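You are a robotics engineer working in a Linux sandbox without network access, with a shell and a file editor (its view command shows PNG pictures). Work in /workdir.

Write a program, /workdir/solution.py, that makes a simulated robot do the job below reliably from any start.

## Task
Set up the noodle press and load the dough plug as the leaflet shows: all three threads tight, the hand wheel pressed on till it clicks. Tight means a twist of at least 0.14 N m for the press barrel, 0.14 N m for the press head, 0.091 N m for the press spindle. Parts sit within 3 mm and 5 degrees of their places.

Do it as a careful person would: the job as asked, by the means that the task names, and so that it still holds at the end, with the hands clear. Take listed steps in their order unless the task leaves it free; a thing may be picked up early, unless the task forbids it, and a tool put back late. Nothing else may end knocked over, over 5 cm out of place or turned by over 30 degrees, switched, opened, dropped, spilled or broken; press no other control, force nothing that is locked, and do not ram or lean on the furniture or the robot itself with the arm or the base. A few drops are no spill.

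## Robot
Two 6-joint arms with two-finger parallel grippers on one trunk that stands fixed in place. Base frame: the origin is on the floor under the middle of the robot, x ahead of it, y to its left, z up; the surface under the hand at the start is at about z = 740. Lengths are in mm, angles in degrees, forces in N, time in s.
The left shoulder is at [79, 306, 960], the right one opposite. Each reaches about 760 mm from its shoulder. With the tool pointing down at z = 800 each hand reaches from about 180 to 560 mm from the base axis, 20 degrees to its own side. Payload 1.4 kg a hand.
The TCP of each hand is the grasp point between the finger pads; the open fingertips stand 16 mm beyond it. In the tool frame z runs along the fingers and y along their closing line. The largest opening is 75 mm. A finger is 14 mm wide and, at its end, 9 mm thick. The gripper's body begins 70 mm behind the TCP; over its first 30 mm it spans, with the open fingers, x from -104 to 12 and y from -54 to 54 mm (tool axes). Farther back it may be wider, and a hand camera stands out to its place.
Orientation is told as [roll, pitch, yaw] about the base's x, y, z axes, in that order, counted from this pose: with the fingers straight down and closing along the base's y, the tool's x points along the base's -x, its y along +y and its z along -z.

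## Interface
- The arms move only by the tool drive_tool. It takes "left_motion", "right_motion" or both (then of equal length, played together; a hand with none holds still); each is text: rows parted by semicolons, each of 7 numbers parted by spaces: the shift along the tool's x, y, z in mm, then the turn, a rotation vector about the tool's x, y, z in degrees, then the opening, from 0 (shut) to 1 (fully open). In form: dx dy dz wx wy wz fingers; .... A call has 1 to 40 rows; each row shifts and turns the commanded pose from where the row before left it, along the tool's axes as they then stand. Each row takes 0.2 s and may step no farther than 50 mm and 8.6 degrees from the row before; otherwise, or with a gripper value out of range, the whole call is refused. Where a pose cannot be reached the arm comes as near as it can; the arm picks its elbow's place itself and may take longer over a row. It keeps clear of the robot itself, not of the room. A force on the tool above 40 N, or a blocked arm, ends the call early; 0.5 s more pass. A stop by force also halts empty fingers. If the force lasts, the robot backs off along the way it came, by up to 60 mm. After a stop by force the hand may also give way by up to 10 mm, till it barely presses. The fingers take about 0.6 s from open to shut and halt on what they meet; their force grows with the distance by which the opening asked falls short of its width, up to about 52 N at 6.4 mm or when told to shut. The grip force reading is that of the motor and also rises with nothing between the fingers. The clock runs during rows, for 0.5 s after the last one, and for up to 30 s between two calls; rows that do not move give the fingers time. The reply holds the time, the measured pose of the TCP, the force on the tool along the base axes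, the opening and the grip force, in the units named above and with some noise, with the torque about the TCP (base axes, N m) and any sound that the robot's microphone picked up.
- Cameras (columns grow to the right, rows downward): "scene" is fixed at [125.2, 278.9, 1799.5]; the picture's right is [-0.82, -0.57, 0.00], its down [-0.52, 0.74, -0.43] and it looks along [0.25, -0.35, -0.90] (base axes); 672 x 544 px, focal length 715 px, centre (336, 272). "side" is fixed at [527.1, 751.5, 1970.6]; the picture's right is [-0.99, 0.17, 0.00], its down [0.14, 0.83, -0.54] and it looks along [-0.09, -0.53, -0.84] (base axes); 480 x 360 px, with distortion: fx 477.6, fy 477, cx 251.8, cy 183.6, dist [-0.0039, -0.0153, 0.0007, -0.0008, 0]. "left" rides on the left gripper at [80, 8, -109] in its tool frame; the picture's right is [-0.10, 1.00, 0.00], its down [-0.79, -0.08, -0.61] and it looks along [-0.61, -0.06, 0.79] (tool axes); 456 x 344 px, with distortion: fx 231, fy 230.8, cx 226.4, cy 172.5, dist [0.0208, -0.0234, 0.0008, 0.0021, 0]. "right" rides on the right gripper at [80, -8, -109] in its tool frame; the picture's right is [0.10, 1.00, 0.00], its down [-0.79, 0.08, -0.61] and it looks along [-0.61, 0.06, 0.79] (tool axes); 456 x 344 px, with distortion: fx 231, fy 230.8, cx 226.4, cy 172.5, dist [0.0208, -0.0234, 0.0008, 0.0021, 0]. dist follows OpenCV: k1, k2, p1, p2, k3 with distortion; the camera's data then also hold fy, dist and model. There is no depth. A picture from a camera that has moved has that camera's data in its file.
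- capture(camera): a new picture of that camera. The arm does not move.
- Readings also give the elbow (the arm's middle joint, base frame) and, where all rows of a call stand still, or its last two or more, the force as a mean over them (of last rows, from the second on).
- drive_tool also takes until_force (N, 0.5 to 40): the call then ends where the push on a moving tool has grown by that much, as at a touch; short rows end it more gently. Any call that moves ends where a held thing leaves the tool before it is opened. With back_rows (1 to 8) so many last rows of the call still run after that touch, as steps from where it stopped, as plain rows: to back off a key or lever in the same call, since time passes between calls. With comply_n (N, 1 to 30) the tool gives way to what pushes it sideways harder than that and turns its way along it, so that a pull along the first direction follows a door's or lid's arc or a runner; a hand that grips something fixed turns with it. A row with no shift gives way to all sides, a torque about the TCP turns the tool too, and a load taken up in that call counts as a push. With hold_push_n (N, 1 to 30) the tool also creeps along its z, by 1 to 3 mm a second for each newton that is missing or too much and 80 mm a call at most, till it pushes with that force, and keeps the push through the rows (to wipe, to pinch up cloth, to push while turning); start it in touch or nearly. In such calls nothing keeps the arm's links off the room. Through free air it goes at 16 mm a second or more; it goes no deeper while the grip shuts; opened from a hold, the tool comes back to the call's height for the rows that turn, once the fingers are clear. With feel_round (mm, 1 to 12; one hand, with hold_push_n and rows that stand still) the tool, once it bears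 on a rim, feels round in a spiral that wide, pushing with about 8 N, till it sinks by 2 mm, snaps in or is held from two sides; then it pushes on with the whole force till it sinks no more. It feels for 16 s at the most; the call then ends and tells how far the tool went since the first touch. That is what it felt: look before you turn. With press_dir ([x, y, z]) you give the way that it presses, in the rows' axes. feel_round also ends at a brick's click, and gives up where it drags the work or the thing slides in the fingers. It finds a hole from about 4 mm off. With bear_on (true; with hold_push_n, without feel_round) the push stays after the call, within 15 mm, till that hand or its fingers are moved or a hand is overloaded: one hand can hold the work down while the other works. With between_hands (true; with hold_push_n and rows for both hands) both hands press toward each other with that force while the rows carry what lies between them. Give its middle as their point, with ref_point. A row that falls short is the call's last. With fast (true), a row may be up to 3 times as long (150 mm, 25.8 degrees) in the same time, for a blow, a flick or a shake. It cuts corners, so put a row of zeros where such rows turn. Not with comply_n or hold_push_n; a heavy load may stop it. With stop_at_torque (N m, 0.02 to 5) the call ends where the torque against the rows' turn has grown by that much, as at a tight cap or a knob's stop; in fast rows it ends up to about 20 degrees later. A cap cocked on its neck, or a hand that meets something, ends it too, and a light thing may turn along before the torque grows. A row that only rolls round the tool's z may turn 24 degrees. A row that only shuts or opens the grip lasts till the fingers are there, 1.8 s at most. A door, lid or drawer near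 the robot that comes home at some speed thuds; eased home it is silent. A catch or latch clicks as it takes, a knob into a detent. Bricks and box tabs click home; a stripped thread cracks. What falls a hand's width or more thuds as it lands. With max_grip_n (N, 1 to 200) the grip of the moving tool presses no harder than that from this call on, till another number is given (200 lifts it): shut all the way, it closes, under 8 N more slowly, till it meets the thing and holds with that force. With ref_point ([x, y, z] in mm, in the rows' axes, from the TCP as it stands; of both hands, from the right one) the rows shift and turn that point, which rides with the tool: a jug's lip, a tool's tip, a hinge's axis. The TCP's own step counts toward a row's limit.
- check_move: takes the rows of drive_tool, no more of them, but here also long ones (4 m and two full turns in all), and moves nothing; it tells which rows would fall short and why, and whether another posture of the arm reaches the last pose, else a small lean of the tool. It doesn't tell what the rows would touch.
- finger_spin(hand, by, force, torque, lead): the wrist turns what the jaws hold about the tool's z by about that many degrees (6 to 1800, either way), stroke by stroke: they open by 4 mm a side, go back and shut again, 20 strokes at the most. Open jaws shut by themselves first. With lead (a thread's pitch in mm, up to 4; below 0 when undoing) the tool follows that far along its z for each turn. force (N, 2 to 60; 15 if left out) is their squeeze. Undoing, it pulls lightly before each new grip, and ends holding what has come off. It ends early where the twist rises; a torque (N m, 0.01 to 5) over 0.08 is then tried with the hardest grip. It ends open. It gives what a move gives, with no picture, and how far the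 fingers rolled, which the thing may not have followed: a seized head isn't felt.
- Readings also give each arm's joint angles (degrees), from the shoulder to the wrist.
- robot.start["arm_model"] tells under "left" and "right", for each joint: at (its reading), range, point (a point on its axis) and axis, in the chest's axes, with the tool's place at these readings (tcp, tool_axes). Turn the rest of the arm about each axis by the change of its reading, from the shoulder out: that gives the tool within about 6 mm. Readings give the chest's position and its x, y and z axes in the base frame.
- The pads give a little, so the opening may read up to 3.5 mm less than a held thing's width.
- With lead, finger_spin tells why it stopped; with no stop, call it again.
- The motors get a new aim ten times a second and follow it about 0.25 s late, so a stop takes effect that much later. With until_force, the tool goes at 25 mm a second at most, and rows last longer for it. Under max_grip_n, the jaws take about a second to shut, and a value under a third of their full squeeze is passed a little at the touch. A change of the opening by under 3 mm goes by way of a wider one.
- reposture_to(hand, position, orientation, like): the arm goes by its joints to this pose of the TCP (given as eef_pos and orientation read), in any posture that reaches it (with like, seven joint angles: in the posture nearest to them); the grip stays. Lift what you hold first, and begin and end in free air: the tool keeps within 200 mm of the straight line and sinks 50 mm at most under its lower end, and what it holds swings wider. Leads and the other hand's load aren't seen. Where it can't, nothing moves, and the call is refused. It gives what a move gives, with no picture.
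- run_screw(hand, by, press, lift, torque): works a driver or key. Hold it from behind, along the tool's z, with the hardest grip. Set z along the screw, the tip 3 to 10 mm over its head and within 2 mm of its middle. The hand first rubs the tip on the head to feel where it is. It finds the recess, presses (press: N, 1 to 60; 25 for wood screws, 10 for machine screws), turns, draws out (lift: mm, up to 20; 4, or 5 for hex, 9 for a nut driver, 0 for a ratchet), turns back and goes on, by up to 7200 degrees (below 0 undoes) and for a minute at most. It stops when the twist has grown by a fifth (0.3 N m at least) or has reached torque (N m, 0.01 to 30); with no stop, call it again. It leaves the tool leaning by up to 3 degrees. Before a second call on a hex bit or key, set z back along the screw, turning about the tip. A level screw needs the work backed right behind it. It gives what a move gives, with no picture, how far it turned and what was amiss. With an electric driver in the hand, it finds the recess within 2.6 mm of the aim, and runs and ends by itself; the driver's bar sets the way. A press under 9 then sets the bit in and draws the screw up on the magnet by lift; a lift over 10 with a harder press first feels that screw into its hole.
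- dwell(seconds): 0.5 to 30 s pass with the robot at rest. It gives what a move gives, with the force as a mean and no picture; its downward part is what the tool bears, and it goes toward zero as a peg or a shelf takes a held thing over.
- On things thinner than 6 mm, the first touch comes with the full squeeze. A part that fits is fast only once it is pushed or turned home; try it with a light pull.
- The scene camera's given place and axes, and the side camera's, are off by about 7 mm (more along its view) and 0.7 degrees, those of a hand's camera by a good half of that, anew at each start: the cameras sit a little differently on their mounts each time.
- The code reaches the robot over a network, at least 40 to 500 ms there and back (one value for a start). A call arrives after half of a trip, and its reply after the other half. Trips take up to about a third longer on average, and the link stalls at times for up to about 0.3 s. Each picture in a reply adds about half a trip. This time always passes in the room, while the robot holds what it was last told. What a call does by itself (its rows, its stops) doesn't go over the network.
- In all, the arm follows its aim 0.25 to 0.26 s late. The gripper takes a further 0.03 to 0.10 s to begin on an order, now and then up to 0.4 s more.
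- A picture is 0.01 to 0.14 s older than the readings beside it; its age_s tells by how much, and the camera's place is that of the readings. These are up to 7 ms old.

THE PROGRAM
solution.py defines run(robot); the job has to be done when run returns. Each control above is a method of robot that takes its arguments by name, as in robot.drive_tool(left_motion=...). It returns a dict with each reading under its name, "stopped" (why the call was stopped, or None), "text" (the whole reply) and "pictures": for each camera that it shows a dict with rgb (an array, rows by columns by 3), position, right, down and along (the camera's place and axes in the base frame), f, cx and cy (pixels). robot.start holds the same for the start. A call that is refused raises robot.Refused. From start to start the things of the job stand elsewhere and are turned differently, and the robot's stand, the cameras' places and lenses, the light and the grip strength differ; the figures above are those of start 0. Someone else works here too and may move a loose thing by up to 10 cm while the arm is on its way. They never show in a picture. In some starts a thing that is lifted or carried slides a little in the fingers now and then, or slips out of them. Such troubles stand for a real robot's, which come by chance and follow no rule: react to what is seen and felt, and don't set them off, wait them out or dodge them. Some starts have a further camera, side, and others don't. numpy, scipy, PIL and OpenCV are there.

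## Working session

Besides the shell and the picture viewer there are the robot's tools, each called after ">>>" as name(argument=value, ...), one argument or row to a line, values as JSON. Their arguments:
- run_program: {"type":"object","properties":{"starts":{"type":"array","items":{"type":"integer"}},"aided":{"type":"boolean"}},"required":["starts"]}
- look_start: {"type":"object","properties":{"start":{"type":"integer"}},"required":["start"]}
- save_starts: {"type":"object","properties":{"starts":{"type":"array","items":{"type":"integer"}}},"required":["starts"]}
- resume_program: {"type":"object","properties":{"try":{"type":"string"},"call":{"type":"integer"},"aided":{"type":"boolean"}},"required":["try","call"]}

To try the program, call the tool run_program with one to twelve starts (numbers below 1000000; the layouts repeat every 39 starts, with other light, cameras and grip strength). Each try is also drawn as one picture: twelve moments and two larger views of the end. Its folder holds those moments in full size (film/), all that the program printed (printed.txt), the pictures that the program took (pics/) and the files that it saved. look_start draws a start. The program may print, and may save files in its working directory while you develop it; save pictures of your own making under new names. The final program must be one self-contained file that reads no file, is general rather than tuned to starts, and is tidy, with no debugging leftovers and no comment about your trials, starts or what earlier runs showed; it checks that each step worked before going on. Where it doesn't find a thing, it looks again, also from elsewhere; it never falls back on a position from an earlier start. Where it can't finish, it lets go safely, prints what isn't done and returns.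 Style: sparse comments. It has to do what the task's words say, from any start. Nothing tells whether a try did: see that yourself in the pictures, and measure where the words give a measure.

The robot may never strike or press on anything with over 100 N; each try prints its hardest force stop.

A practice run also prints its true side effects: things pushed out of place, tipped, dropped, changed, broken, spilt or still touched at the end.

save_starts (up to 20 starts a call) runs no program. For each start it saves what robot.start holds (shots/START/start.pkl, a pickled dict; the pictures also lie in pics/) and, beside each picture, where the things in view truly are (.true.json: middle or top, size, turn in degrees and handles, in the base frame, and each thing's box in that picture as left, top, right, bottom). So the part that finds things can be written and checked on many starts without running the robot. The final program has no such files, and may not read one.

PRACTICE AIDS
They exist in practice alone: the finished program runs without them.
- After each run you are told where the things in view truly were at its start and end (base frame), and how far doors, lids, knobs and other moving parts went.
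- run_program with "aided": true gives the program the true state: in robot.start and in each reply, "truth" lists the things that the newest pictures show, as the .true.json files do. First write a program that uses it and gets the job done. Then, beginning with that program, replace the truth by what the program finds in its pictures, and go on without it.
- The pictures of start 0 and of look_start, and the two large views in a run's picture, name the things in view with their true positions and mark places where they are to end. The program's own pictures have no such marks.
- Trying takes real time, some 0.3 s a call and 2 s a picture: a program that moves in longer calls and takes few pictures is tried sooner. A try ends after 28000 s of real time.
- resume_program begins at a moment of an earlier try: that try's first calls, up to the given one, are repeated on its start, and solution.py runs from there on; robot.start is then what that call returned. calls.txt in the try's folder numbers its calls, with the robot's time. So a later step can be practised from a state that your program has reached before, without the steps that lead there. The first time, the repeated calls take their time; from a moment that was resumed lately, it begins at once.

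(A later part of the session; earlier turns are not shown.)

```bash
cd /workdir; cat src/g_plan.py src/h_job.py
```

```text
# Planning

@dataclass(frozen=True)
class Step:
    """How one part goes on. The first three heights are those of its bottom over the table."""
    kind: str
    guide: str  # the part that it is lined up with
    entry: float  # where it first meets the press
    depth: float  # how far down the hand takes it, before any turning
    seat: float
    floor: float  # the fingertips stay this far over its bottom
    width: float
    force: float
    slack: float = 2.5  # how far short of the depth it may stop
    pitch: float = 0.0
    torque: float = 0.0

    @property
    def is_fastened(self):
        return self.pitch > 0 or self.kind == "wheel"

    @property
    def clearance(self):
        """How far the open hand has to back off to be well clear of the part."""
        return max(SHAPES[self.kind].height - self.floor + 14, 32)

    def pinch(self, tool):
        """The point of the part that comes to lie midway between the fingers of this tool pose."""
        return np.r_[40.5 * unit(tool[:2, 3]), 20] if self.kind == "dish" else np.array([0, 0, self.floor + 7])


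STEPS = (
    Step("dish", "foot", 18, 13, 14, 13, 5, 30, slack=2),
    Step("leg", "foot", 32, 14, 14, 50, 12, 30),
    Step("cradle", "foot", 103, 89, 89, 9, 49.5, 40),
    Step("die", "cradle", 106, 99.5, 97, 8, 42, 25, slack=3.5),
    Step("barrel", "cradle", 115, 103, 97, 42, 49, 26, pitch=3, torque=0.3),
    Step("plug", "barrel", 174, 155, 115, 22, 38, 10, slack=8),
    Step("piston", "barrel", 174, 157, 155, 20.5, 18, 20, slack=5),
    Step("head", "barrel", 184, 172, 166, 5, 58, 22, pitch=3, torque=0.3),
    Step("spindle", "head", 200, 199, 187, 27, 26, 34, pitch=4, torque=0.2),
    Step("wheel", "spindle", 242, 231, 231, 11, 53, 25),
)
SEATS = {"foot": 0, **{step.kind: step.seat for step in STEPS}}
TILTS = (0, 10, 20, -10, 28, 35, 42, -20, 48, -30, 54, 60)
FALLEN_TILTS = tuple(range(-138, 139, 6))
PAD = shift(z=9)  # the middle of the fingers' touch, in the tool frame
FINGER_PLAY = 15.0
HOVER, OVERHEAD, LIFT = 10.0, 30.0, 38.0


@dataclass
class Berth:
    """Where a part is to be put down: its pose when the hand has pushed it in, and the way in."""
    place: np.ndarray
    entry: float
    period: float = 0.0
    threaded: bool = False


@dataclass
class Plan:
    cost: float
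    arm: Arm = None
    grasp: np.ndarray = None


@functools.cache
def turns(step):
    return np.array([rz(yaw) for yaw in range(0, 360, step)])


@functools.cache
def grasps(step, tilts):
    """Tool poses in the part's frame. The dish is too wide for the hand and is pinched by its wall."""
    if step.kind == "dish":
        return np.array([shift(0, 40.5 * side, 20) @ rx(-22 * side) @ hand(0, tilt) @ inv(PAD)
                         for tilt in tilts for side in (1, -1)])

    def meets_flange(grasp):
        points = apply(grasp, hand_spheres(step.width)[:, :3])
        return any(((norm(points[:, :2]) < r + 1) & (points[:, 2] > low - 1) & (points[:, 2] < high)).any()
                   for _, _, r, low, high in SHAPES[step.kind].posts if r > step.width / 2 + 2.5)

    return np.array([grasp for tilt in tilts for grasp in [shift(z=step.floor + 7 * np.abs(cos_sin(tilt)).sum())
                                                           @ rz(30 * (step.kind == "wheel")) @ hand(0, tilt) @ inv(PAD)]
                     if not meets_flange(grasp)])


def tool_on(thing, grasp):
    """The tool poses for one grasp or many, raised where the fingertips would otherwise meet the table."""
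    tools = thing.squared() @ grasp
    tools[..., 2, 3] += np.maximum(TABLE - (tools[..., 2, :] @ [[7, -7], [0, 0], [16, 16], [1, 1]]).min(-1), 0)
    return tools


def strains(arm, step, tools, low, high, reserve):
    """For each tool pose: the postures at two heights over it and backed off from it, and how awkward they are."""
    q = arm.solve_all(np.stack([shift(z=low) @ tools, shift(z=high) @ tools,
                                tools @ shift(z=-step.clearance - HOVER)], -3))
    costs = ((np.degrees(np.arccos(np.clip(-tools[..., 2, 2], -1, 1))) / 31) ** 2 + (q[..., 0, 5] / 90) ** 2
             + ((q[..., 0, 4] - 90) / 30) ** 2 + (np.maximum(50 - q[..., 1, 2], 0) / 12) ** 2
             + 12 * ~is_within_limits(q, reserve).all(-1))
    return q, np.where(is_within_limits(q).all(-1) & (tools[..., 2, 2] < -0.3), costs, np.inf)


def crowding(gap, postures, reserve):
    cost = 0
    for q in postures:
        room = gap(q)
        if room < 1 + reserve / 2:
            return np.inf
        cost = max(cost, 10 / room)
    return cost


def approach(arm, gap, step, berth, hold, reserve):
    """The cost, the best yaw of the part in its berth, and the range of yaws to screw it through."""
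    spacing, tolerance = berth.period or 10, 5 * berth.threaded
    postures, bounds = strains(arm, step, berth.place @ turns(spacing) @ inv(hold), 6, berth.entry + HOVER, reserve)
    costs = np.full(len(bounds), np.inf)
    for index in bounds.argsort():
        if bounds[index] < costs.min() + tolerance:
            costs[index] = bounds[index] + crowding(gap, postures[index], reserve)
    cost, yaw = costs.min(), spacing * int(costs.argmin())
    if not berth.threaded or np.isinf(cost):
        return cost, yaw, None
    usable = np.roll(costs < cost + tolerance, -costs.argmin())
    first, last = yaw + 10 * int(usable.argmin() - 1), yaw - 10 * int(usable[::-1].argmin())
    if first - last < 40:
        return np.inf, None, None
    return cost + 200 / (first - last), min(first, max(yaw, last + 120)), (first, last)


def plan_transfer(scene, arms, step, thing, berth, limit=np.inf):
    """The easiest way to take a thing and put it into a berth with one grasp."""
    best = Plan(limit)
    options = turns(60 if thing.kind == "wheel" else 15)[:, None] @ grasps(step, FALLEN_TILTS if thing.fallen else TILTS)
    tools = tool_on(thing, options)
    handicaps = 0.0 * tools[..., 0, 0]
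    if thing.fallen:
        handicaps[abs(tools[..., 2, 1]) > (0.35 if thing.shape.period else 0.1)] = np.inf
    for failed in thing.failed_grasps:
        handicaps += 4 * (norm(norm((tools - failed)[..., :3, :] * [30, 30, 30, 1])) < 18)
    for arm in arms:
        gap, putting = scene.gauge(arm, step.width + FINGER_PLAY, thing), {}
        postures, costs = strains(arm, step, tools, 0, LIFT, 3)
        costs += 8 * ~scene.is_in_sight(tools @ shift(z=-step.clearance) @ arm.mount, thing.place)
        if not thing.is_raised:
            postures = postures[..., ::2, :]  # it need not go straight up
        for index in zip(*np.unravel_index((costs + handicaps).argsort(None), costs.shape)):
            cost, key = costs[index] + handicaps[index], index if berth.period else index[1]
            if cost >= best.cost:
                break
            if key not in putting:
                putting[key] = approach(arm, gap, step, berth, inv(tools[index]) @ thing.squared(), 4)[0]
            if cost + putting[key] < best.cost:
                cost += putting[key] + crowding(gap, postures[index], 3)
                best = Plan(cost, arm, options[index]) if cost < best.cost else best
    return best


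def free_places(scene, arms, thing, spots):
    """Places on the bare table with room for the thing, the handiest first."""
    radius = max(thing.shape.radius, thing.shape.height / 2)
    places = [shift(x, y, TABLE) for x, y, room in spots if room > radius + 8]
    return sorted((place for place in places if not scene.is_taken(place, radius + 22, thing)),
                  key=lambda place: sum((apart(place, arm.base) - 380) ** 2 for arm in arms))


def plan_relay(scene, arms, step, thing, berth, spots):
    """A halt on the table on the thing's way: upright, or else lying so that it can be stood up."""
    def cost(start, goal, limit):
        place, thing.place = thing.place, start
        result = plan_transfer(scene, arms, step, thing, goal, limit).cost
        thing.place = place
        return result

    def choose(options):
        """The first halt that is easy enough, by a standard that eases with every one that is tried."""
        best, best_cost = None, 45
        for index, (halt, goal) in enumerate(options):
            total = cost(thing.place, halt, best_cost)
            if total < best_cost:
                total += 2 * cost(halt.place, goal, (best_cost - total) / 2)
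            if total < best_cost - 0.01:
                best, best_cost = halt, total
            if best and best_cost < 8 + index / 3:
                break
        return best

    places = free_places(scene, arms, thing, spots)[:90:3]
    halt = choose((Berth(place, 0), berth) for place in places)
    if halt or not thing.fallen:
        return halt
    rest = thing.shape.resting(RESTS[thing.kind][0])
    return choose((Berth(place @ turn @ rest, 0), Berth(place, 0)) for place in places for turn in turns(30))


# Handling

GRIPPED = certainty(1.2, 0.4, 1.2, 0.5, 1.5, 0.7)
SLIPPED = certainty(4, 0.5, 5, 0.7, 9, 1)
PINCHED = certainty(4, 1.5, 4, 8, 8, 8)
SEATED = certainty(2.5, 2.5, 2.5, 3, 3, 4)


def grips(arm, step):
    """Whether the fingers are shut on something of the part's width. The pads give a little."""
    return arm.opening == 0 and -min(4.7, 0.8 * step.width) < arm.width() - step.width < 2.5


class Thread:
    """Turns a gripped part in its thread, stroke by stroke."""

    def __init__(self, arm, step, berth, yaw, span):
        self.arm, self.step, self.berth, self.yaw, self.span = arm, step, berth, yaw, span
        self.thing, self.length = arm.load, 360 * (step.depth - step.seat) / step.pitch

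    def tool(self, yaw, screwed_in):
        sunk = self.step.pitch * np.clip(screwed_in, 0, self.length) / 360
        return shift(z=-sunk) @ self.berth.place @ rz(yaw) @ inv(self.arm.hold)

    def turn(self, goal, pace, force=0.0, **options):
        """Turns to a yaw. Gives True if the twist ended the turn."""
        arm, push = self.arm, self.arm.push(force)
        stopped = arm.play([arm.reach(self.tool(yaw, self.thing.screwed_in + self.yaw - yaw)) + push
                            for yaw in np.linspace(self.yaw, goal, int(abs(self.yaw - goal) / pace) + 2)[1:]], **options)
        if stopped:
            middle = (self.yaw + goal) / 2
            goal = middle + heading(inv(self.berth.place @ rz(middle)) @ arm.tool() @ arm.hold)
        self.thing.screwed_in, self.yaw = self.thing.screwed_in + self.yaw - goal, goal
        if stopped and "torque" not in stopped:
            raise Trouble(f"the {arm.name} arm {stopped}")
        return bool(stopped)

    def grip_anew(self, goal):
        arm = self.arm
        arm.open(self.step.width + 10)
        arm.follow(arm.paced([arm.reach(self.tool(yaw, self.thing.screwed_in))
                              for yaw in np.linspace(self.yaw, goal, 25)], 40))
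        arm.trim(1.2)
        arm.shut(self.step.force)
        if not grips(arm, self.step):
            raise Trouble(f"the {self.step.kind} was missed while it was turned")
        arm.load, self.yaw = self.thing, goal

    def wring(self, idle):
        """Turns on in small steps. Gives True once the twist has risen enough."""
        for _ in range(8):
            self.turn(self.yaw - 2, 2)
            if self.arm.read("torque")[2] > idle + self.step.torque:
                self.turn(self.yaw + 5, 2)
                return True
            if self.yaw < self.span[1] - 4:
                break
        return False

    def tighten(self):
        """Gives True if the part got tight at the end of its thread."""
        (first, last), idle = self.span, []
        while self.thing.screwed_in < self.length + 540:
            if not self.turn(last, 7, 2.5 if self.thing.screwed_in < 200 else 0, stop_at_torque=0.2):
                idle.append(self.arm.read("torque")[2])
            elif self.wring(np.median(idle or [0.08])):
                return self.thing.screwed_in > self.length - 150
            if self.yaw < last + 15:
                self.grip_anew(first)
        return False

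    def undo(self):
        first, last = self.span
        self.thing.screwed_in = min(self.thing.screwed_in, self.length)
        while self.thing.screwed_in > -90:
            if self.yaw > first - 15:
                self.grip_anew(last)
            self.turn(first, 7)
        self.thing.screwed_in = 0.0


class Job:
    def __init__(self, robot):
        self.link, self.scene = Link(robot), Scene()
        self.arms = [Arm(self.link, "right"), Arm(self.link, "left")]
        self.eyes = Eyes(self.scene, self.arms)
        self.parts = {(step, index): None for step in STEPS for index in range(3 if step.kind == "leg" else 1)}

    def to_do(self):
        return [task for task, thing in self.parts.items() if not (thing and thing.fitted)]

    def guide(self, step):
        return self.scene.all(step.guide)[0]

    def seat(self, step, socket):
        offset = SOCKETS[socket] if step.kind == "leg" else (0, 0)
        return upright(self.guide(step).place) @ shift(*offset, step.seat - SEATS[step.guide])

    def berth(self, step, socket):
        return Berth(shift(z=step.depth - step.seat) @ self.seat(step, socket), step.entry - step.depth,
                     120 if step.kind == "cradle" else 0, step.pitch > 0)

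    def nearest_arm(self, thing):
        return min(self.arms, key=lambda arm: apart(arm.base, thing.place))

    def find(self, arm, thing):
        """Looks for a thing that is not seen where it was."""
        if not self.eyes.look_for(arm, thing) and not self.eyes.search(thing):
            raise Trouble(f"the {thing.kind} was not found")

    def take_hold(self, step, thing, berth):
        """Grips a thing with a grasp that suits the berth. Gives the arm that holds it."""
        for _ in range(6):
            plan = plan_transfer(self.scene, self.arms, step, thing, berth)
            if plan.arm is None:
                break
            arm = plan.arm
            thing.failed_grasps.append(tool_on(thing, plan.grasp))  # till it has worked
            if not self.close_in(arm, step, thing, plan.grasp):
                continue
            tool = tool_on(thing, plan.grasp)
            arm.glide(tool, 10)
            if norm((arm.tool() - tool)[:3, 3]) < 7:
                arm.trim(1.6)
                arm.shut(step.force)
            if grips(arm, step):
                hold = inv(arm.tool()) @ thing.squared()
                arm.hold = arm.first_hold = shift(y=-apply(hold, step.pinch(inv(hold)))[1]) @ hold
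                arm.load = thing
                return arm
            arm.open(step.width + FINGER_PLAY)
            arm.back_off(step.clearance)
        if thing.setbacks % 3 == 1:  # something else may have been taken for it
            self.eyes.search(thing, elsewhere=True)
        raise Trouble(f"the {thing.kind} could not be {'gripped' if plan.arm else 'reached'}")

    def close_in(self, arm, step, thing, grasp):
        """Brings the open hand up to a thing. Gives False if the grasp has to be planned anew."""
        opening, away = step.width + FINGER_PLAY, step.clearance * (1.4 if thing.fallen else 1)
< truncated lines 339-361 >
...tool(arm.aim))
        if thing.is_raised or above is not None and self.scene.gauge(arm, arm.width(), thing)(above) > 2:
            arm.rise(LIFT, 8)
        else:
            arm.back_off(LIFT)
        self.inspect_load(arm.look(), step)
        return arm

    def inspect_load(self, view, step):
        """Measures how the thing lies in the fingers. Gives False if the picture does not tell."""
        arm, thing = view.arm, view.arm.load
        if not grips(arm, step):
            raise Trouble(f"the {thing.kind} slipped out")

        def worth(option):
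            """A shadow's edge can feign a tilt, so a tilt has to beat a good fit clearly."""
            tilt = lean(inv(arm.first_hold) @ arm.mount @ option.pose)
            return option.merit() - np.clip(fit.merit() - 0.62, 0, min((tilt / 40) ** 2, 0.11))

        tool, joint = arm.tool(view.joints), inv(PAD) @ arm.first_hold
        firm, loose = (hinged(PINCHED if thing.kind == "dish" else prior, joint) for prior in (GRIPPED, SLIPPED))
        fit = slid = self.eyes.fit(view, thing, tool @ arm.first_hold, firm, tool @ arm.hold)
        spread, random = np.linalg.inv(loose) + np.diag([0, 0, 0, 0, 0, 8]) ** 2, np.random.default_rng(0)
        for scale, widest in ((1.2, 7), (1, 4), (0.5, 4), (0.25, 3)):
            centre = view.pose @ slid.pose
            for slide in scale * random.multivariate_normal(np.zeros(6), spread, 20):
                slid = max(slid, self.eyes.fit(view, thing, tool @ arm.hold, np.linalg.inv(spread),
                                               centre @ twist(slide), widest), key=worth)
        if fit.merit() < GOOD_FIT:  # it may have swung round between the pads
            for angle, x, z in itertools.product(range(-84, 85, 12), (-5, 5), (-5, 5)):
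                swung = tool @ PAD @ shift(x, 0, z) @ ry(angle) @ joint
                slid = max(slid, self.eyes.fit(view, thing, swung, np.linalg.inv(spread), widest=7), key=worth)
        if worth(slid) > worth(fit) + (0.01 if thing.setbacks else 0.022) and slid.merit() > FAIR_FIT + 0.05:
            fit, arm.first_hold = slid, arm.mount @ slid.pose
        if fit.merit() > FAIR_FIT:
            arm.hold = arm.mount @ fit.pose
            thing.place = view.pose @ fit.pose
        return fit.merit() > FAIR_FIT + 0.04

    def way_in(self, arm, step, berth):
        return approach(arm, self.scene.gauge(arm, step.width + FINGER_PLAY, arm.load), step, berth, arm.hold, 0)

    def line_up(self, arm, step, berth_of, guide):
        """Brings the load to just over its berth. Gives its yaw there and the range for screwing."""
        looked_around = False
        for _ in range(4):
            berth = berth_of()
            cost, yaw, span = self.way_in(arm, step, berth)
            if np.isinf(cost):
                raise Trouble(f"the {step.kind} cannot be brought to its place")
            tool = shift(z=berth.entry + HOVER) @ berth.place @ rz(yaw) @ inv(arm.hold)
            gap = self.scene.gauge(arm, arm.opening, arm.load)
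            higher = [arm.solve(shift(z=up) @ tool, 2) for up in np.linspace(OVERHEAD, 5, 6)]
            self.scene.travel(arm, next((q for q in higher if q is not None and gap(q) > 5), arm.reach(tool)))
            for close in (False, True, True, True):
                if close:
                    arm.settle(1.0)
                view = arm.look()
                if not self.inspect_load(view, step) and close and guide and not arm.load.setbacks:
                    raise Trouble(f"the {step.kind} has shifted in the fingers")
                if guide and not self.eyes.follow(view, guide) and not looked_around:
                    if not self.eyes.look_for(arm, guide):
                        raise Trouble(f"the {guide.kind} is not where it was")
                    looked_around = True
                    break
                if apart(berth_of().place, berth.place) > 10:
                    break
                over = shift(z=berth.entry + HOVER) @ berth_of().place @ rz(yaw)
                if close and norm(untwist(inv(over) @ arm.load.place) * [1, 1, 0.4, 1, 1, 1]) < 2.5:
                    return yaw, span
                if arm.solve(over @ inv(arm.hold)) is None:
                    break
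                arm.glide(over @ inv(arm.hold), 8)
        raise Trouble(f"the {step.kind} could not be lined up")

    def sink(self, arm, tool, entry, slack):
        """Lowers the tool to a pose in short steps, and feels round more widely wherever it gets stuck."""
        arm.glide(shift(z=entry + 3) @ tool, 5)
        arm.trim(0.6)
        above, stuck = entry + 3, 0
        while stuck < 6:
            goal = max(above - (2 if stuck else 7), 0)
            arm.feel_round(shift(z=goal) @ tool, 1 + 0.7 * stuck, (1.5 + stuck) * (stuck > 0 or goal == 0))
            before, above = above, arm.tool()[2, 3] - tool[2, 3]
            if above < 1.3 and goal == 0 or above < slack and stuck > 1:
                return True
            stuck = stuck + 1 if before - above < 2.5 else 0
        return False

    def snap(self, arm, tool, entry):
        """Presses the wheel on till it clicks."""
        self.link.heard = ""
        if not self.sink(arm, shift(z=4) @ tool, entry - 4, 2.5):
            return False
        for force in (6, 10, 14, 18):
            if "snap" not in self.link.heard:
                arm.feel_round(shift(z=max(arm.tool()[2, 3] - tool[2, 3] - 2, 0)) @ tool, 1.0, force)
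        return "snap" in self.link.heard

    def screw(self, arm, step, berth, yaw, span):
        """Gives True if the part got tight, else takes it out of the thread again."""
        thread = Thread(arm, step, berth, yaw, span)
        arm.feel_round(thread.tool(yaw, arm.load.screwed_in), 2, 3)
        if thread.tighten():
            return True
        thread.undo()
        return False

    def let_go(self, arm, step, berth, guide):
        arm.load.carrier, arm.load.seated = guide, bool(guide)
        arm.load.place = berth.place @ rz(heading(inv(berth.place) @ arm.tool() @ arm.hold))
        arm.bias = arm.bias / 2
        arm.follow([arm.joints()] * 2)
        arm.open(step.width + FINGER_PLAY)
        arm.back_off(step.clearance)

    def put(self, arm, step, berth_of, guide=None):
        for _ in range(3):
            yaw, span = self.line_up(arm, step, berth_of, guide)
            berth = berth_of()
            tool = berth.place @ rz(yaw) @ inv(arm.hold)
            if step.kind == "wheel" and guide:
                inside = self.snap(arm, tool, berth.entry)
            else:
                inside = self.sink(arm, tool, berth.entry, step.slack if guide else 5)
            if inside and (not span or self.screw(arm, step, berth, yaw, span)):
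                self.let_go(arm, step, berth, guide)
                return
            arm.load.setbacks += 1
            arm.rise((shift(z=berth.entry + HOVER) @ tool - arm.tool(arm.aim))[2, 3], 5)
        raise Trouble(f"the {step.kind} did not go in")

    def screw_on(self, step, thing, berth):
        """Goes on with a part that was left in its thread."""
        thing.place, thing.carrier = shift(z=-step.pitch * thing.screwed_in / 360) @ berth.place, self.guide(step)
        arm = self.take_hold(step, thing, berth)
        _, yaw, span = self.way_in(arm, step, berth)
        if not span:
            raise Trouble(f"there is no room to turn the {step.kind}")
        yaw += heading(inv(berth.place @ rz(yaw)) @ arm.tool() @ arm.hold)
        if not self.screw(arm, step, berth, yaw, span):
            arm.rise(LIFT, 5)
            raise Trouble(f"the {step.kind} did not get tight")
        self.let_go(arm, step, berth, self.guide(step))
        return arm

    def transfer(self, step, thing, socket):
        """Takes a part to its berth, by way of the table if one grasp will not do. Gives the arm that did it."""
        berth = self.berth(step, socket)
        if thing.fitted:
            return self.nearest_arm(thing)
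        if thing.screwed_in > 0:
            return self.screw_on(step, thing, berth)
        for _ in range(3):
            limit = 25 if step.kind == "leg" else 0 if thing.fallen and step.pitch else 12
            if plan_transfer(self.scene, self.arms, step, thing, berth).cost < limit:
                break
            halt = plan_relay(self.scene, self.arms, step, thing, berth, self.eyes.bare_spots)
            if not halt:
                break
            self.put(self.pick(step, thing, halt), step, lambda: halt)
            if not thing.fallen:
                break
        arm = self.pick(step, thing, berth)
        self.put(arm, step, lambda: self.berth(step, socket), self.guide(step))
        return arm

    def check(self, arm, step, thing, socket):
        """Looks whether a part sits right, and from elsewhere if that is in doubt."""
        guide, yaw, amiss = self.guide(step), heading(inv(self.seat(step, socket)) @ thing.place), []
        thing.place = self.seat(step, socket) @ rz(yaw)
        for view in itertools.chain([arm.look()], self.eyes.views_of(arm, thing.place, 3)):
            if amiss:
                self.eyes.follow(view, guide)
            thing.place = self.seat(step, socket) @ rz(yaw)
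            fit = self.eyes.fit(view, thing, thing.place, SEATED)
            error = inv(thing.place) @ view.pose @ fit.pose
            if (fit.merit() > FAIR_FIT and norm(error[:2, 3]) < 4.5 and abs(error[2, 3]) < 3.5
                    and lean(error) < np.clip(110 / thing.shape.radius, 2, 5)):
                return
            amiss.append((fit, view.pose @ fit.pose))
        seen = [place for fit, place in amiss if fit.merit() > GOOD_FIT]
        if len(seen) > 1 and not step.is_fastened and step.kind != "plug":
            thing.place, thing.carrier = seen[-1], None
            raise Trouble(f"the {step.kind} does not sit right")
        missing = not seen and any(fit.count > 25 and fit.quality < FAIR_FIT for fit, _ in amiss)
        if missing and self.eyes.search(thing) and not thing.carrier:
            raise Trouble(f"the {step.kind} has come off")

    def set_down(self, arm, step):
        """Puts the load on a free spot of the table, or a leg back into the rack."""
        thing, halts = arm.load, [Berth(place, 0) for place in free_places(self.scene, [arm], arm.load,
                                                                           self.eyes.bare_spots)]
        for rack in self.scene.all("rack") * (step.kind == "leg"):
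            holes = [rack.place @ shift(*hole, LEG_FLOOR) for hole in RACK_HOLES]
            halts[:0] = [Berth(hole, rack.shape.height - LEG_FLOOR) for hole in holes
                         if all(leg is thing or apart(leg.place, hole) > 20 for leg in self.scene.all("leg"))]
        for limit in (10, 30):
            for halt in halts:
                if self.way_in(arm, step, halt)[0] < limit:
                    self.put(arm, step, lambda: halt)
                    thing.carrier = self.scene.all("rack")[0] if halt.entry else None
                    return
        raise Trouble(f"there is no place to put the {step.kind} down")

    def find_dropped(self, arm, step, thing, socket):
        """Looks under the hand first. A part that fell over the press may have landed in it."""
        seat, thing.place = self.seat(step, socket), shift(*(arm.tool() @ arm.hold)[:2, 3], TABLE)
        if apart(thing.place, seat) < 40:
            thing.guesses += [seat, shift(z=step.depth - step.seat) @ seat, shift(z=step.entry - step.seat) @ seat]
        self.link.call("dwell", seconds=2)
        if not self.eyes.search(thing):
            raise Trouble(f"the {step.kind} has fallen and was not found")
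        if norm((thing.place - seat)[:3, 3]) < 4 and lean(thing.place) < 5 and not step.is_fastened:
            thing.carrier, thing.seated = self.guide(step), True

    def recover(self, step, thing, socket):
        """Frees the hands after a mishap, and looks for what has fallen and at the press."""
        for arm in self.arms:
            if arm.load and grips(arm, step) and thing.screwed_in <= 0:
                arm.rise(12, 5)
                self.set_down(arm, step)
            elif arm.opening < FULL_OPENING:
                dropped = arm.load and thing.screwed_in <= 0
                arm.open(step.width + FINGER_PLAY)
                if self.scene.gauge(arm, arm.opening, thing if dropped else None)(arm.aim) < 12:
                    arm.back_off(step.clearance)
                if dropped:
                    self.find_dropped(arm, step, thing, socket)
        self.find(self.nearest_arm(self.guide(step)), self.guide(step))

    def fit_part(self, step, thing, socket):
        """Tries till the part sits, or till the part under it turns out to have come off."""
        troubled = False
        while thing.setbacks < 10:
            try:
                if troubled:
                    self.recover(step, thing, socket)
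                if self.guide(step).fitted:
                    self.check(self.transfer(step, thing, socket), step, thing, socket)
                return
            except Trouble as trouble:
                print(f"Trying again, as {trouble}.")
                troubled, thing.setbacks = True, thing.setbacks + 1
        raise Trouble(f"the {step.kind} could not be fitted")

    def loose(self, kind):
        """The next part of a kind."""
        things = [thing for thing in self.scene.all(kind) if thing not in self.parts.values()]
        if not things:
            things = [self.scene.add(kind, self.scene.all("foot")[0].place)]
            if not self.eyes.search(things[0], elsewhere=True):
                raise Trouble(f"the {kind} was not found")
        return min(things, key=lambda thing: thing.place[1, 3])

    def assemble(self):
        self.eyes.prepare()
        foot = self.scene.all("foot")[0].place
        sockets = sorted(range(3), key=lambda i: -apart(foot @ shift(*SOCKETS[i]), self.arms[1].base))
        while self.to_do():
            step, index = self.to_do()[0]
            thing = self.parts[step, index] = self.parts[step, index] or self.loose(step.kind)
            self.fit_part(step, thing, sockets[index])

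    def withdraw(self):
        """Lowers whatever is still held till it stands on something, lets go and takes the hands away."""
        for arm in self.arms:
            try:
                if arm.load:
                    arm.lower(arm.load.place[2, 3] - TABLE + 10)
                    arm.open(arm.width() + FINGER_PLAY)
                    arm.back_off(50)
                self.scene.park(arm)
            except Trouble as trouble:
                print(f"The {arm.name} hand is not parked, as {trouble}.")


def run(robot):
    job = Job(robot)
    try:
        job.assemble()
    except Trouble as trouble:
        print(f"Stopped, as {trouble}. Not fitted: {', '.join(step.kind for step, _ in job.to_do())}.")
    job.withdraw()
```

```bash
cd /workdir; sed -n 130,170p src/h_job.py; cat src/a_geometry.py src/b_shapes.py
```

```text
                return arm
            arm.open(step.width + FINGER_PLAY)
            arm.back_off(step.clearance)
        if thing.setbacks % 3 == 1:  # something else may have been taken for it
            self.eyes.search(thing, elsewhere=True)
        raise Trouble(f"the {thing.kind} could not be {'gripped' if plan.arm else 'reached'}")

    def close_in(self, arm, step, thing, grasp):
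        """Brings the open hand up to a thing. Gives False if the grasp has to be planned anew."""
        opening, away = step.width + FINGER_PLAY, step.clearance * (1.4 if thing.fallen else 1)
        self.eyes.take(arm)
        for distance, tolerance in ((away + HOVER, 12), (away - 6, 3)):
            before, tool = thing.place, tool_on(thing, grasp) @ shift(z=-distance)
            if distance > away:
                self.scene.travel(arm, arm.reach(tool), opening)
            else:
                arm.glide(tool)
                arm.settle(1.2)
            view = arm.look()
            if not self.eyes.follow(view, thing):
                self.find(arm, thing)
                return False
            if apart(thing.place, before) > tolerance or abs(lean(thing.place) - lean(before)) > 10:
                thing.failed_grasps.pop()
                return False
            if distance > away:
                self.eyes.watch(view, thing.place)
        return self.scene.gauge(arm, opening, thing)(arm.reach(tool_on(thing, grasp))) > 1.5

    def pick(self, step, thing, berth):
        arm = self.take_hold(step, thing, berth)
        thing.guesses, thing.failed_grasps, thing.carrier, thing.seated = [thing.place], [], None, False
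        above = arm.solve(shift(z=LIFT) @ arm.tool(arm.aim))
        if thing.is_raised or above is not None and self.scene.gauge(arm, arm.width(), thing)(above) > 2:
            arm.rise(LIFT, 8)
        else:
            arm.back_off(LIFT)
        self.inspect_load(arm.look(), step)
        return arm

    def inspect_load(self, view, step):
"""Sets up the noodle press and loads the dough plug, guided by the two hand cameras.

Poses are 4x4 matrices in the base frame. Lengths are in mm, angles in degrees.
"""
import functools
import itertools
import math
from dataclasses import dataclass

import cv2
import numpy as np
from scipy.ndimage import gaussian_filter, maximum_filter
from scipy.signal import fftconvolve
from scipy.sparse.csgraph import dijkstra

TABLE = 740.0


class Trouble(Exception):
    """A step did not work out."""


# Geometry

def shift(x=0.0, y=0.0, z=0.0):
    return np.array([[1.0, 0, 0, x], [0, 1, 0, y], [0, 0, 1, z], [0, 0, 0, 1]])


def cos_sin(angle):
    return math.cos(math.radians(angle)), math.sin(math.radians(angle))


def rx(angle):
    c, s = cos_sin(angle)
    return np.array([[1.0, 0, 0, 0], [0, c, -s, 0], [0, s, c, 0], [0, 0, 0, 1]])


def ry(angle):
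    c, s = cos_sin(angle)
    return np.array([[c, 0, s, 0], [0, 1.0, 0, 0], [-s, 0, c, 0], [0, 0, 0, 1]])


def rz(angle):
    c, s = cos_sin(angle)
    return np.array([[c, -s, 0, 0], [s, c, 0, 0], [0, 0, 1.0, 0], [0, 0, 0, 1]])


def pose(axes, origin):
    result = shift(*origin)
    result[:3, :3] = axes
    return result


def inv(a):
    return pose(a[:3, :3].T, -a[:3, :3].T @ a[:3, 3])


def apply(a, points):
    return np.asarray(points) @ a[:3, :3].T + a[:3, 3]


def twist(step):
    """The pose given by a shift and a rotation vector."""
    return pose(cv2.Rodrigues(np.radians(np.asarray(step[3:], float)))[0], step[:3])


def untwist(a):
    return np.concatenate([a[:3, 3], np.degrees(cv2.Rodrigues(a[:3, :3])[0].ravel())])


def blend(a, b, share):
    return a @ twist(share * untwist(inv(a) @ b))


def norm(v):
    return np.linalg.norm(v, axis=-1)


def unit(v):
    return v / (norm(v)[..., None] + 1e-12)


def angle_of(x, y):
    return math.degrees(math.atan2(y, x))


def heading(a):
    return angle_of(a[0, 0], a[1, 0])


def lean(a):
    return angle_of(a[2, 2], norm(a[:2, 2]))


def upright(a):
    return shift(*a[:3, 3]) @ rz(heading(a))


def on_table(a):
    return shift(*a[:2, 3], TABLE) @ rz(heading(a))


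def apart(a, b):
    return norm(a[:2, 3] - b[:2, 3])


def circle(radius, count, phase=0.0):
    angles = np.radians(phase + np.arange(count) * 360 / count)
    return np.c_[radius * np.cos(angles), radius * np.sin(angles)]


def hand(yaw, tilt=0.0, roll=0.0):
    """Fingers down, then tilted so that they point a little toward yaw."""
    return rz(yaw) @ ry(-tilt) @ rx(roll) @ ry(180)


# Shapes

SOFT = "soft"


class Shape:
    """Turned bodies (x, y, profile) and slabs (outline, its scale and z from the bottom up).

    A profile runs up the outside and down the inside as (r, z); a SOFT corner shows no edge.
    """

    def __init__(self, bodies, slabs=(), posts=(), period=0):
        self.period = period
        self.sections = [(scale * outline, z) for outline, levels in slabs for scale, z in levels]
        self.walls = [(outline, np.arange(z0 + 1, z1, 2)) for outline, levels in slabs
                      for (k0, z0), (k1, z1) in zip(levels, levels[1:]) if k0 == k1]
        self.cones = np.array([[x, y, *a[:2], *b[:2]]
                               for x, y, profile in bodies for a, b in zip(profile, profile[1:])], float)
        rows = []
        for x, y, profile in bodies:
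            for r, z in (corner for corner in profile if len(corner) == 2 and corner[0] > 0):
                rows += [[x + r * c, y + r * s, z, -s, c, 0, 0, 0, 0]
                         for c, s in circle(1, int(np.clip(r * 2.5, 16, 130)), 1)]
        for outline, levels in slabs:
            for a, b in zip(outline, np.roll(outline, -1, 0)):
                count, (c, s) = int(norm(b - a) / 3) + 1, unit(b - a)
                for share, ((k0, z0), (k1, z1)) in itertools.product(range(count), zip(levels, levels[1:])):
                    point, slope = a + (b - a) * (share + 0.5) / count, (k0 - k1) * (a @ [s, -c]) / (z1 - z0)
                    rows += [[*k1 * point, z1, c, s, 0, -s, c, -slope]] * (k1 <= k0)
                    rows += [[*k0 * point, z0, c, s, 0, s, -c, slope]] * (k0 <= k1)
        self.points, self.tangents, self.facing = np.hsplit(np.array(rows), 3)
        rising = self.cones[self.cones[:, 5] > self.cones[:, 3]]
        self.flanks = np.array([[*cone, (i + 0.5) / count, side] for cone in rising
                                for count in [int((cone[5] - cone[3]) / 2)]
                                for i in range(count) for side in (1, -1)])
        self.posts = np.array([[x, y, max(r0, r1), z0, z1] for x, y, r0, z0, r1, z1 in rising] + list(posts))
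        self.height = self.posts[:, 4].max()
        self.radius = (norm(self.posts[:, :2]) + self.posts[:, 2]).max()
        self.hull = np.array([[x + u, y + v, z] for x, y, r, *levels in self.posts
                              for u, v in circle(r, int(r / 2.5) + 3) for z in levels])

    def resting(self, tilt):
        """The pose in which the shape lies on the ground at this tilt, with its middle over the origin."""
        tilted = ry(tilt) @ shift(z=-self.height / 2)
        return shift(z=-apply(tilted, self.hull)[:, 2].min()) @ tilted

    def edges(self, eye):
        """Points and tangents of the corners and of the outline as seen from the eye."""
        x, y, r0, z0, r1, z1, share, side = self.flanks.T
        r, z = r0 + (r1 - r0) * share, z0 + (z1 - z0) * share
        graze = (r + (r1 - r0) / (z1 - z0) * (eye[2] - z)) / np.hypot(eye[0] - x, eye[1] - y)
        a = np.arctan2(eye[1] - y, eye[0] - x) + side * np.arccos(np.clip(graze, -1, 1))
        points = np.c_[x + r * np.cos(a), y + r * np.sin(a), z]
        tangents = unit(np.c_[(r1 - r0) * np.cos(a), (r1 - r0) * np.sin(a), z1 - z0])
        ribs = [[*outline[end], z] for outline, heights in self.walls
                for end in np.angle((eye[:2] - outline) @ [1, 1j] / complex(*eye[:2])).argsort()[[0, -1]]
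                for z in heights]
        shown = np.r_[((eye - self.points) * self.facing).sum(1) >= 0, abs(graze) < 0.9, np.ones(len(ribs), bool)]
        return (np.vstack([self.points, points, *ribs])[shown],
                np.vstack([self.tangents, tangents, np.tile([0, 0, 1], (len(ribs), 1))])[shown])

    def hides(self, points, eye, near=0.6):
        """Which of the points the shape hides from the eye."""
        rays = unit(eye - points)
        x, y, r0, z0, r1, z1 = self.cones.T
        px, py, pz = points[:, :1] - x, points[:, 1:2] - y, points[:, 2:]
        dx, dy, dz = np.hsplit(rays, 3)
        flat = z0 == z1
        slope = (r1 - r0) / np.where(flat, 1, z1 - z0)
        r = r0 + slope * (pz - z0)
        a, b = dx * dx + dy * dy - (slope * dz) ** 2, px * dx + py * dy - r * slope * dz
        with np.errstate(all="ignore"):
            root = np.sqrt(b * b - a * (px * px + py * py - r * r))
            t = (z0 - pz) / dz
            r = np.hypot(px + t * dx, py + t * dy)
            hit = flat & (t > near) & ((r - r0) * (r - r1) <= 0)
            for t in ((root - b) / a, (-root - b) / a):
                hit |= ~flat & (t > near) & ((pz + t * dz - z0) * (pz + t * dz - z1) <= 0)
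            hit = hit.any(1)
            for outline, level in self.sections:
                t = (level - points[:, 2]) / rays[:, 2]
                p = (points + t[:, None] * rays)[:, None, :2] - outline
                e = np.roll(outline, -1, 0) - outline
                crossed = (p[..., 1] * (p[..., 1] - e[:, 1]) < 0) & (p[..., 0] < e[:, 0] * p[..., 1] / e[:, 1])
                hit |= (t > near) & (crossed.sum(1) % 2 == 1)
        return hit


def turned(*profile):
    return Shape([(0, 0, profile)])


def box(x0, x1, half):
    return np.array([[x0, -half], [x1, -half], [x1, half], [x0, half]], float)


SOCKETS = circle(66, 3)
RACK_HOLES = np.array([[-75, 0], [-25, 0], [25, 0], [75, 0]])
SHAPES = {
    "foot": Shape(
        [(0, 0, [(85, 0, SOFT), (85, 12), (83, 14), (36, 14), (36, 18), (32.5, 18), (32.5, 14), (0, 14)])]
        + [(x, y, [(11.7, 14), (11.7, 32), (7.8, 32, SOFT), (6.3, 30.6), (6.3, 14, SOFT)]) for x, y in SOCKETS],
        period=120),
    "dish": turned((31, 0), (40.8, 12.6), (45.6, 27.7), (43, 27.5, SOFT), (38.5, 13.9, SOFT), (28.2, 5.3), (0, 5.3)),
    "leg": turned((0, 0), (6, 0), (6, 76), (4.4, 76, SOFT), (4.4, 83, SOFT), (2, 89), (0, 89)),
    "cradle": Shape(
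        [(0, 0, [(30, 0), (30, 8), (24.8, 8, SOFT), (24.8, 17), (21.5, 17), (21.5, 7.5, SOFT), (16.8, 7.5),
                 (16.8, 0, SOFT)])]
        + [(x, y, [(12, 0), (12, 8), (4.9, 8), (4.9, 0, SOFT)]) for x, y in SOCKETS],
        [(box(28, 58, 8) @ rz(angle)[:2, :2], [(1, 0), (1, 8)]) for angle in (0, 120, 240)],
        [(x, y, 11, 0, 8) for x, y in circle(42, 3)], period=120),
    "die": turned((0, 0), (20, 0, SOFT), (21, 1), (21, 17), (20, 18, SOFT), (0, 18)),
    "barrel": turned((29, 0), (29, 15), (24.5, 15), (24.5, 77), (21.6, 77), (21.6, 5, SOFT)),
    "plug": turned((0, 0), (17, 0, SOFT), (19, 4), (19, 36), (15, 40), (0, 40)),
    "piston": turned((0, 0), (21, 0), (21, 11), (9, 11), (9, 28.5), (0, 30)),
    "head": turned((29, 0), (29, 24.2), (11, 24.2), (11, 34), (6.4, 34), (5.1, 32.5), (5.1, 20, SOFT)),
    "spindle": turned((0, 0), (4.6, 0), (4.6, 29, SOFT), (13, 29), (13, 43), (4.45, 43), (4.45, 51, SOFT),
                      (3.2, 55), (0, 55)),
    "wheel": Shape(
        [(0, 0, [(11.6, 0), (11.6, 12.6, SOFT)])],
        [(circle(1, 48) * (25.9 - 1.9 * np.cos(np.arange(48) * np.pi / 4))[:, None],
          [(0.87, 12.6), (1, 14.3), (1, 23.8), (0.86, 26.5)])],
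        [(0, 0, 28, 14, 27)], period=60),
    "rack": Shape(
        [(x, y, [(6.5, 20, SOFT), (7, 26)]) for x, y in RACK_HOLES],
        [(box(-100.5, 100.5, 30.3), [(1, 0), (1, 26)])],
        [(x, 0, 32, 0, 26) for x in range(-72, 73, 24)] + [(x, y, 9, 0, 26) for x, y in box(-93, 93, 23)],
        period=180),
    "saucer": turned((30, 0, SOFT), (50, 14), (32, 4, SOFT), (0, 4)),
}
```

```bash
cd /workdir; cat tmp/d25.py tmp/plan.py; cat dev/hook.py dev/trace.py dev/wraps.py; cat build.py
```

```text
import sys,time;sys.path[:0]=['/workdir','/workdir/dev','/workdir/tmp']
import press as P,numpy as np
from replay import *
np.set_printoptions(suppress=True,precision=1,linewidth=200)
job,V,K=calibrated(P,'runs/037_start25')
n,things=K['scenes'][-1];print(n)
sc=job.scene
for k,p,c in things: sc.add(k,p)
for t,(k,p,c) in zip(sc.things,things):
    if c is not None and c is not False: t.carrier=sc.things[c]
    print(k,p[:3,3],c)
sc.leaflet=K['leaflet'];sc.charted=True;sc.platform_front=161;job.eyes.bare_spots=K['spots']
print(sc.leaflet[:3,3],P.heading(sc.leaflet),sc.high_walls)
step=P.STEPS[-2];thing=sc.all('spindle')[0]
arm=job.arms[1];print(arm.errors, arm.frame)
tilts=P.TILTS
options=P.turns(15)[:,None]@P.grasps(step,tilts)
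print(options.shape,[round(P.lean(g@P.ry(180))) for g in P.grasps(step,tilts)])
tools=P.tool_on(thing,options)
q=arm.solve_all(np.stack([tools,P.shift(z=38)@tools,tools@P.shift(z=-step.clearance-10)],-3))
gap=sc.gauge(arm,step.width+15,thing)
for i in range(24):
    for j in range(options.shape[1]):
        if np.isfinite(q[i,j,0]).all(): print(i*15,j,q[i,j,0],q[i,j,1],[round(gap(x),1) if np.isfinite(x).all() else None for x in q[i,j]])
import sys,time;sys.path[:0]=['/workdir','/workdir/dev','/workdir/tmp']
import press as P,numpy as np,data,fake
from cal import NAMES,place
np.set_printoptions(suppress=True,precision=1,linewidth=200)
def one(job,k): return job.scene.all(k)[0]
def setup(s):
    job=P.Job(fake.Fake(P,s));sc=job.scene
    seen=[];sc.leaflet=None
    for t in data.truth(s):
        k=NAMES.get(t['name'])
        if not k: continue
        W=place(t)
        if any(k==a and P.apart(W,b)<10 for a,b in seen): continue
        seen.append((k,W))
        if k=='leaflet': sc.leaflet=W
        else: sc.add(k,W)
    if not sc.all('rack'):
        L=np.array([l.place[:2,3] for l in sc.all('leg')]);d=L[0]-L[-1]
        sc.add('rack',P.shift(*L.mean(0),740)@P.rz(P.angle_of(*d)))
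    F=sc.all('foot')[0].place
    if sc.leaflet is None:
        xs=[t.place[0,3]+t.shape.radius*(t.kind!='rack') for t in sc.things if abs(t.place[1,3]-F[1,3])<200]
        sc.leaflet=P.shift(max(xs)+25,F[1,3],740)
    for l in sc.all('leg'): l.carrier=sc.all('rack')[0]
    sc.charted=True;sc.platform_front=161
    job.eyes.bare_spots=np.array([(x,y,60) for x in range(220,600,30) for y in range(-400,400,30) if x<sc.leaflet[0,3]-40])
    return job,[k for k,_ in seen]
def dry(s):
    job,k=setup(s);sc=job.scene;out=[]
    for a in job.arms: sc.park(a)
    todo=[]
    for step in P.STEPS:
        if step.kind=='leg':
            foot=one(job,'foot').place
            sockets=sorted(range(3),key=lambda i:-P.apart(foot@P.shift(*P.SOCKETS[i]),job.arms[1].base))
            todo+=[(step,l,i) for l,i in zip(sorted(sc.all('leg'),key=lambda l:l.place[1,3]),sockets)]
        else: todo.append((step,one(job,step.kind),0))
    for step,thing,i in todo:
        t=time.time();b=job.berth(step,i);p=P.plan_transfer(sc,job.arms,step,thing,b);txt=step.kind[:4]+' '
        legs=[b]
        if p.cost>12:
            h=P.plan_relay(sc,job.arms,step,thing,b,job.eyes.bare_spots);txt+='(%.0f)'%p.cost+('R ' if h else 'NORELAY ')
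            if h: legs=[h,b]
        for b in legs:
          try:
            p=P.plan_transfer(sc,job.arms,step,thing,b);a=p.arm
            if a is None: raise P.Trouble('noplan')
            tilt=P.lean(p.grasp@P.ry(180))
            job.eyes.take(a);sc.travel(a,a.reach(thing.place@p.grasp@P.shift(z=-step.clearance-10)),step.width+15)
            a.glide(thing.place@p.grasp);a.load,a.hold=thing,P.inv(p.grasp);thing.carrier=None;(a.rise if sc.gauge(a,step.width,thing)(a.reach(P.shift(z=38)@a.tool(a.aim)))>2 else a.back_off)(P.LIFT)
            c,yaw,span=P.approach(a,sc.gauge(a,step.width+15,thing),step,b,a.hold,0)
            sc.travel(a,a.reach(P.shift(z=b.entry+10)@b.place@P.rz(yaw)@P.inv(a.hold)))
            txt+='%s%d/%.1f%s '%(a.name[0],round(tilt),p.cost,'[%d]'%(span[0]-span[1]) if span else '')
            a.glide(b.place@P.rz(yaw)@P.inv(a.hold));a.open(step.width+15);a.back_off(step.clearance)
          except P.Trouble as e: txt+='FAIL:'+str(e)
          thing.place=b.place
          for a in job.arms: a.load=None
        thing.place=job.seat(step,i);thing.carrier=one(job,step.guide)
        if p.cost>6 or s==22 or 'R' in txt or 'FAIL' in txt: out.append(txt+('T%.0f'%(time.time()-t) if time.time()-t>3 else ''))
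    print(s,one(job,'foot').place[:2,3],'t%.0f'%job.link.latest['t'],'|'.join(out),flush=True)
if __name__=='__main__':
  for s in map(int,sys.argv[1:]): dry(s)


# ---- development hook (not part of the final program) ----
import pickle, traceback, time
np.set_printoptions(suppress=True, precision=2, linewidth=200)
KEEP = {}
class Logged:
    def __init__(s, robot):
        s.robot, s.start, s.Refused, s.log = robot, robot.start, robot.Refused, []
        s.note('start', {}, robot.start)
    def note(s, name, k, r):
        s.log.append(dict(name=name, k=k, r={**r, 'pictures': {c: {a: b for a, b in p.items() if a != 'rgb' or name == 'start' and c in ('left', 'right')} for c, p in r.get('pictures', {}).items()}}))
    def __getattr__(s, name):
        def f(**k):
            r = getattr(s.robot, name)(**k); s.note(name, k, r); return r
        return f
_run = run
def run(robot):
    L = KEEP['robot'] = Logged(robot); t0 = time.process_time()
    try: _run(L)
    except Exception: print(traceback.format_exc()[-1200:])
    finally:
        pickle.dump(L.log, open('log.pkl', 'wb'))
        pickle.dump({k: v for k, v in KEEP.items() if k not in ('robot', 'job')}, open('keep.pkl', 'wb'))
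        print('cpu %.0f calls %d' % (time.process_time() - t0, len(L.log)))

_TF = open('trace.txt', 'w', buffering=1)
_NAMES = {'foot': 'press foot', 'dish': 'noodle dish', 'leg': 'press leg', 'cradle': 'press cradle', 'die': 'noodle die', 'plug': 'dough plug', 'piston': 'piston', 'barrel': 'press barrel', 'head': 'press head', 'spindle': 'press spindle', 'wheel': 'hand wheel', 'rack': 'pin rack', 'saucer': 'dough saucer'}
def _f(v, n=1): return '[' + ' '.join('%.*f' % (n, x) for x in np.ravel(v)) + ']'
def TR(*a):
    L = KEEP['robot'].log
    t = next(l['r']['t'] for l in reversed(L) if 't' in l['r'])
    print('%4d %6.1f' % (len(L) - 1, t), *a, file=_TF)
def _tru(thing, place=None):
    place = thing.place if place is None else place
    T = KEEP['robot'].log[-1]['r'].get('truth') or []
    T = [t for t in T if t['name'] == _NAMES[thing.kind]]
    if not T: return ''
    t = min(T, key=lambda t: norm(np.array(t['centre'][:2]) - place[:2, 3]))
    W = shift(*t['centre'][:2], t['foot_top_z'][0]) @ rz(t['yaw'])
    if thing.kind == 'cradle': W = W @ shift(0, -16.5)
    return 'true%s t%s err%s' % (_f(W[:3, 3], 0), t['tilt'], _f(place[:3, 3] - W[:3, 3]))
def _pl(p): return '%s y%.0f l%.1f' % (_f(p[:3, 3]), heading(p), lean(p))
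def _wrap(cls, name, before=None, after=None):
    old = getattr(cls, name, None)
    if old is None: return
    def f(*a, **k):
        if before:
            try: TR(name, before(*a, **k))
            except Exception as e: TR(name, 'trace?', repr(e))
        try: r = old(*a, **k)
        except Trouble as e:
            TR(name, 'TROUBLE', e); raise
        if after:
            try: s = after(r, *a, **k)
            except Exception as e: s = 'trace? ' + repr(e)
            if s is not None: TR('  ' + name, s)
        return r
    setattr(cls, name, f)
def _arm(a): return 'F%s Mz%.2f w%.1f z%.1f' % (_f(a.read('contact_force'), 0), a.read('torque')[2], a.read('grip_width'), a.tool()[2, 3])
_fit0 = Eyes.fit
_M = []; _V = []
def _fit(s, view, thing, *a, **k):
    r = _fit0(s, view, thing, *a, **k); _M.append(r)
    KEEP.setdefault('fits', []).append((view.n, thing.kind, inv(view.pose) @ a[0], r.pose, r.quality, r.count, [(o.kind, inv(view.pose) @ o.place) for o in s.scene.things if o is not thing and apart(o.place, a[0]) < 200], a[1] if len(a) > 1 else None))
    return r
_look0 = Arm.look
def _look(a):
    v = _look0(a); v.n = len(KEEP['robot'].log) - 1; _V[:] = [v]; return v
Arm.look = _look
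Eyes.fit = _fit
def _ms():
    s = 'q%.2f/%d' % (_M[0].quality, _M[0].count) if _M else ''
    if len(_M) > 1: s += ' best%.2f of %d' % (max(f.merit() for f in _M), len(_M))
    _M.clear(); return s
def _prep(r, e):
    KEEP['cal'] = {a.name: (a.finger_mount, a.errors, a.frame, a.table_colour) for a in e.arms}
    KEEP['things'] = [(t.kind, t.place) for t in e.scene.things]; KEEP['leaflet'] = e.scene.leaflet; KEEP['spots'] = e.bare_spots
    return 'cpu%.0f leaflet %s platform %.0f\n' % (time.process_time(), _pl(e.scene.leaflet), e.scene.platform_front) + '\n'.join('      %s %s %s' % (t.kind, _pl(t.place), _tru(t)) for t in e.scene.things)
def _snap(j):
    KEEP.setdefault('scenes', []).append((len(KEEP['robot'].log) - 1, [(t.kind, t.place, t.carrier and j.scene.things.index(t.carrier)) for t in j.scene.things]))
_wrap(Eyes, 'prepare', None, _prep)
_wrap(Arm, 'calibrate', None, lambda r, a, S, p: '%s n%d %s %s' % (a.name, len(S), _f(r[1], 0), _f(a.errors)))
_wrap(Eyes, 'track', None, lambda r, e, v, t, *a: '%s %s %s %s %s' % (t.kind, r, _ms(), _pl(t.place), _tru(t)))
_wrap(Eyes, 'search', lambda e, t, **k: '!! %s cpu%.0f' % (t.kind, time.process_time()), lambda r, e, t, **k: '!! %s %s %s cpu%.0f' % (r, _pl(t.place), _tru(t), time.process_time()))
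_wrap(Eyes, 'suspects', None, lambda r, e, v, t, *a: '%s %s %s' % (_ms(), [_pl(p) for p in r[:2]], _tru(t)))
_wrap(Eyes, 'examine', None, lambda r, e, t, p: '%s %s' % (_ms(), None if r is None else _pl(r)))
_wrap(Eyes, 'look_for', lambda e, a, t: '!! ' + t.kind)
_wrap(Job, 'fit_part', lambda j, s, t, *a: (_snap(j), '======== ' + s.kind + ' cpu%.0f' % time.process_time())[1])
_wrap(Job, 'transfer'); _wrap(Job, 'withdraw', lambda j: 'END %d left' % len(j.to_do()))
_wrap(Job, 'recover', lambda j, s, t, k: '!! %s %s' % (t.kind, _tru(t)))
_wrap(Job, 'put', lambda j, a, s, b, g=None: '%s %s' % ('berth' if g else '!! halt', _pl(b().place)))
_wrap(Job, 'take_hold', None, lambda a, j, s, t, b: '%s tilt%.0f q%s left%s' % (a.name, lean(a.tool() @ ry(180)), _f(a.joints(), 0), _f(untwist(inv(a.tool()) @ a.tool(a.aim)))))
_wrap(Job, 'close_in', None, lambda r, *a: None if r else '!! False')
_old_il = Job.inspect_load
def _il(j, v, s):
    _M.clear(); h0 = v.arm.hold; f0 = v.arm.first_hold; k0 = len(KEEP.get('fits', [])); r = _old_il(j, v, s); t = v.arm.load; del KEEP['fits'][k0 + 1:]
    TR('  load', _ms(), '' if r else '!! poor', '' if f0 is v.arm.first_hold else '!! slid', 'd', _f(untwist(inv(h0) @ v.arm.hold)), _pl(t.place), _tru(t)); return r
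Job.inspect_load = _il
_wrap(Job, 'line_up', None, lambda r, j, a, *k: '%s tilt%.0f q%s bias%s' % (r, lean(a.tool() @ ry(180)), _f(a.joints(), 0), _f(a.bias)))
_wrap(Job, 'sink', None, lambda r, j, a, tool, e, *k: '%s off%s %s %s' % (r or '!! False', _f((a.tool() - tool)[:3, 3]), _arm(a), _tru(a.load, a.tool() @ a.hold)))
_wrap(Job, 'snap', None, lambda r, j, a, *k: '%s %s' % (r or '!! False', _tru(a.load)))
_wrap(Arm, 'feel_round', None, lambda r, a, tool, rad, f: None if rad == 1 and f < 5 else 'r%.1f f%.1f %s %s %s' % (rad, f, _arm(a), _tru(a.load, a.tool() @ a.hold), a.link.heard))
_wrap(Thread, 'tighten', None, lambda r, t: '%s %.0f %s' % (r or '!! False', t.thing.screwed_in, _tru(t.thing)))
def _chk(r, j, a, s, t, k):
    v = _V[-1]; f = _M[-1]; n = len(_M); _M.clear()
    return '%s q%.2f/%d %s %s' % ('!! %d fits' % n if n > 1 else '', f.quality, f.count, _f(untwist(inv(t.place) @ v.pose @ f.pose)), _tru(t))
_wrap(Job, 'check', lambda *a: _M.clear() or '', _chk)
_wrap(Arm, 'shut', None, lambda r, a, f: _arm(a))
_old_play = Arm.play
def _play(a, rows, opening=None, **k):
    r = _old_play(a, rows, opening, **k)
    if r or 'stop_at_torque' in k or len(rows) <= 3 and a.load and a.load.kind in ('barrel', 'head', 'spindle') and abs(a.read('torque')[2]) > .12:
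        TR('    play', len(rows), ('!! ' if r and 'torque' not in r else '') + (r or '').split(';')[0][-50:], _arm(a), 'q5 %.0f' % a.joints()[5], 'lag%s' % _f(a.aim - a.joints()), _tru(a.load, a.tool() @ a.hold) if a.load else '')
    return r
Arm.play = _play
import glob,sys
src=''.join(open(f).read() for f in sorted(glob.glob('/workdir/src/*.py')))
open('/workdir/press.py','w').write(src)
open('/workdir/solution.py','w').write(src+''.join(open('/workdir/dev/%s.py'%n).read() for n in sys.argv[1:]))
```

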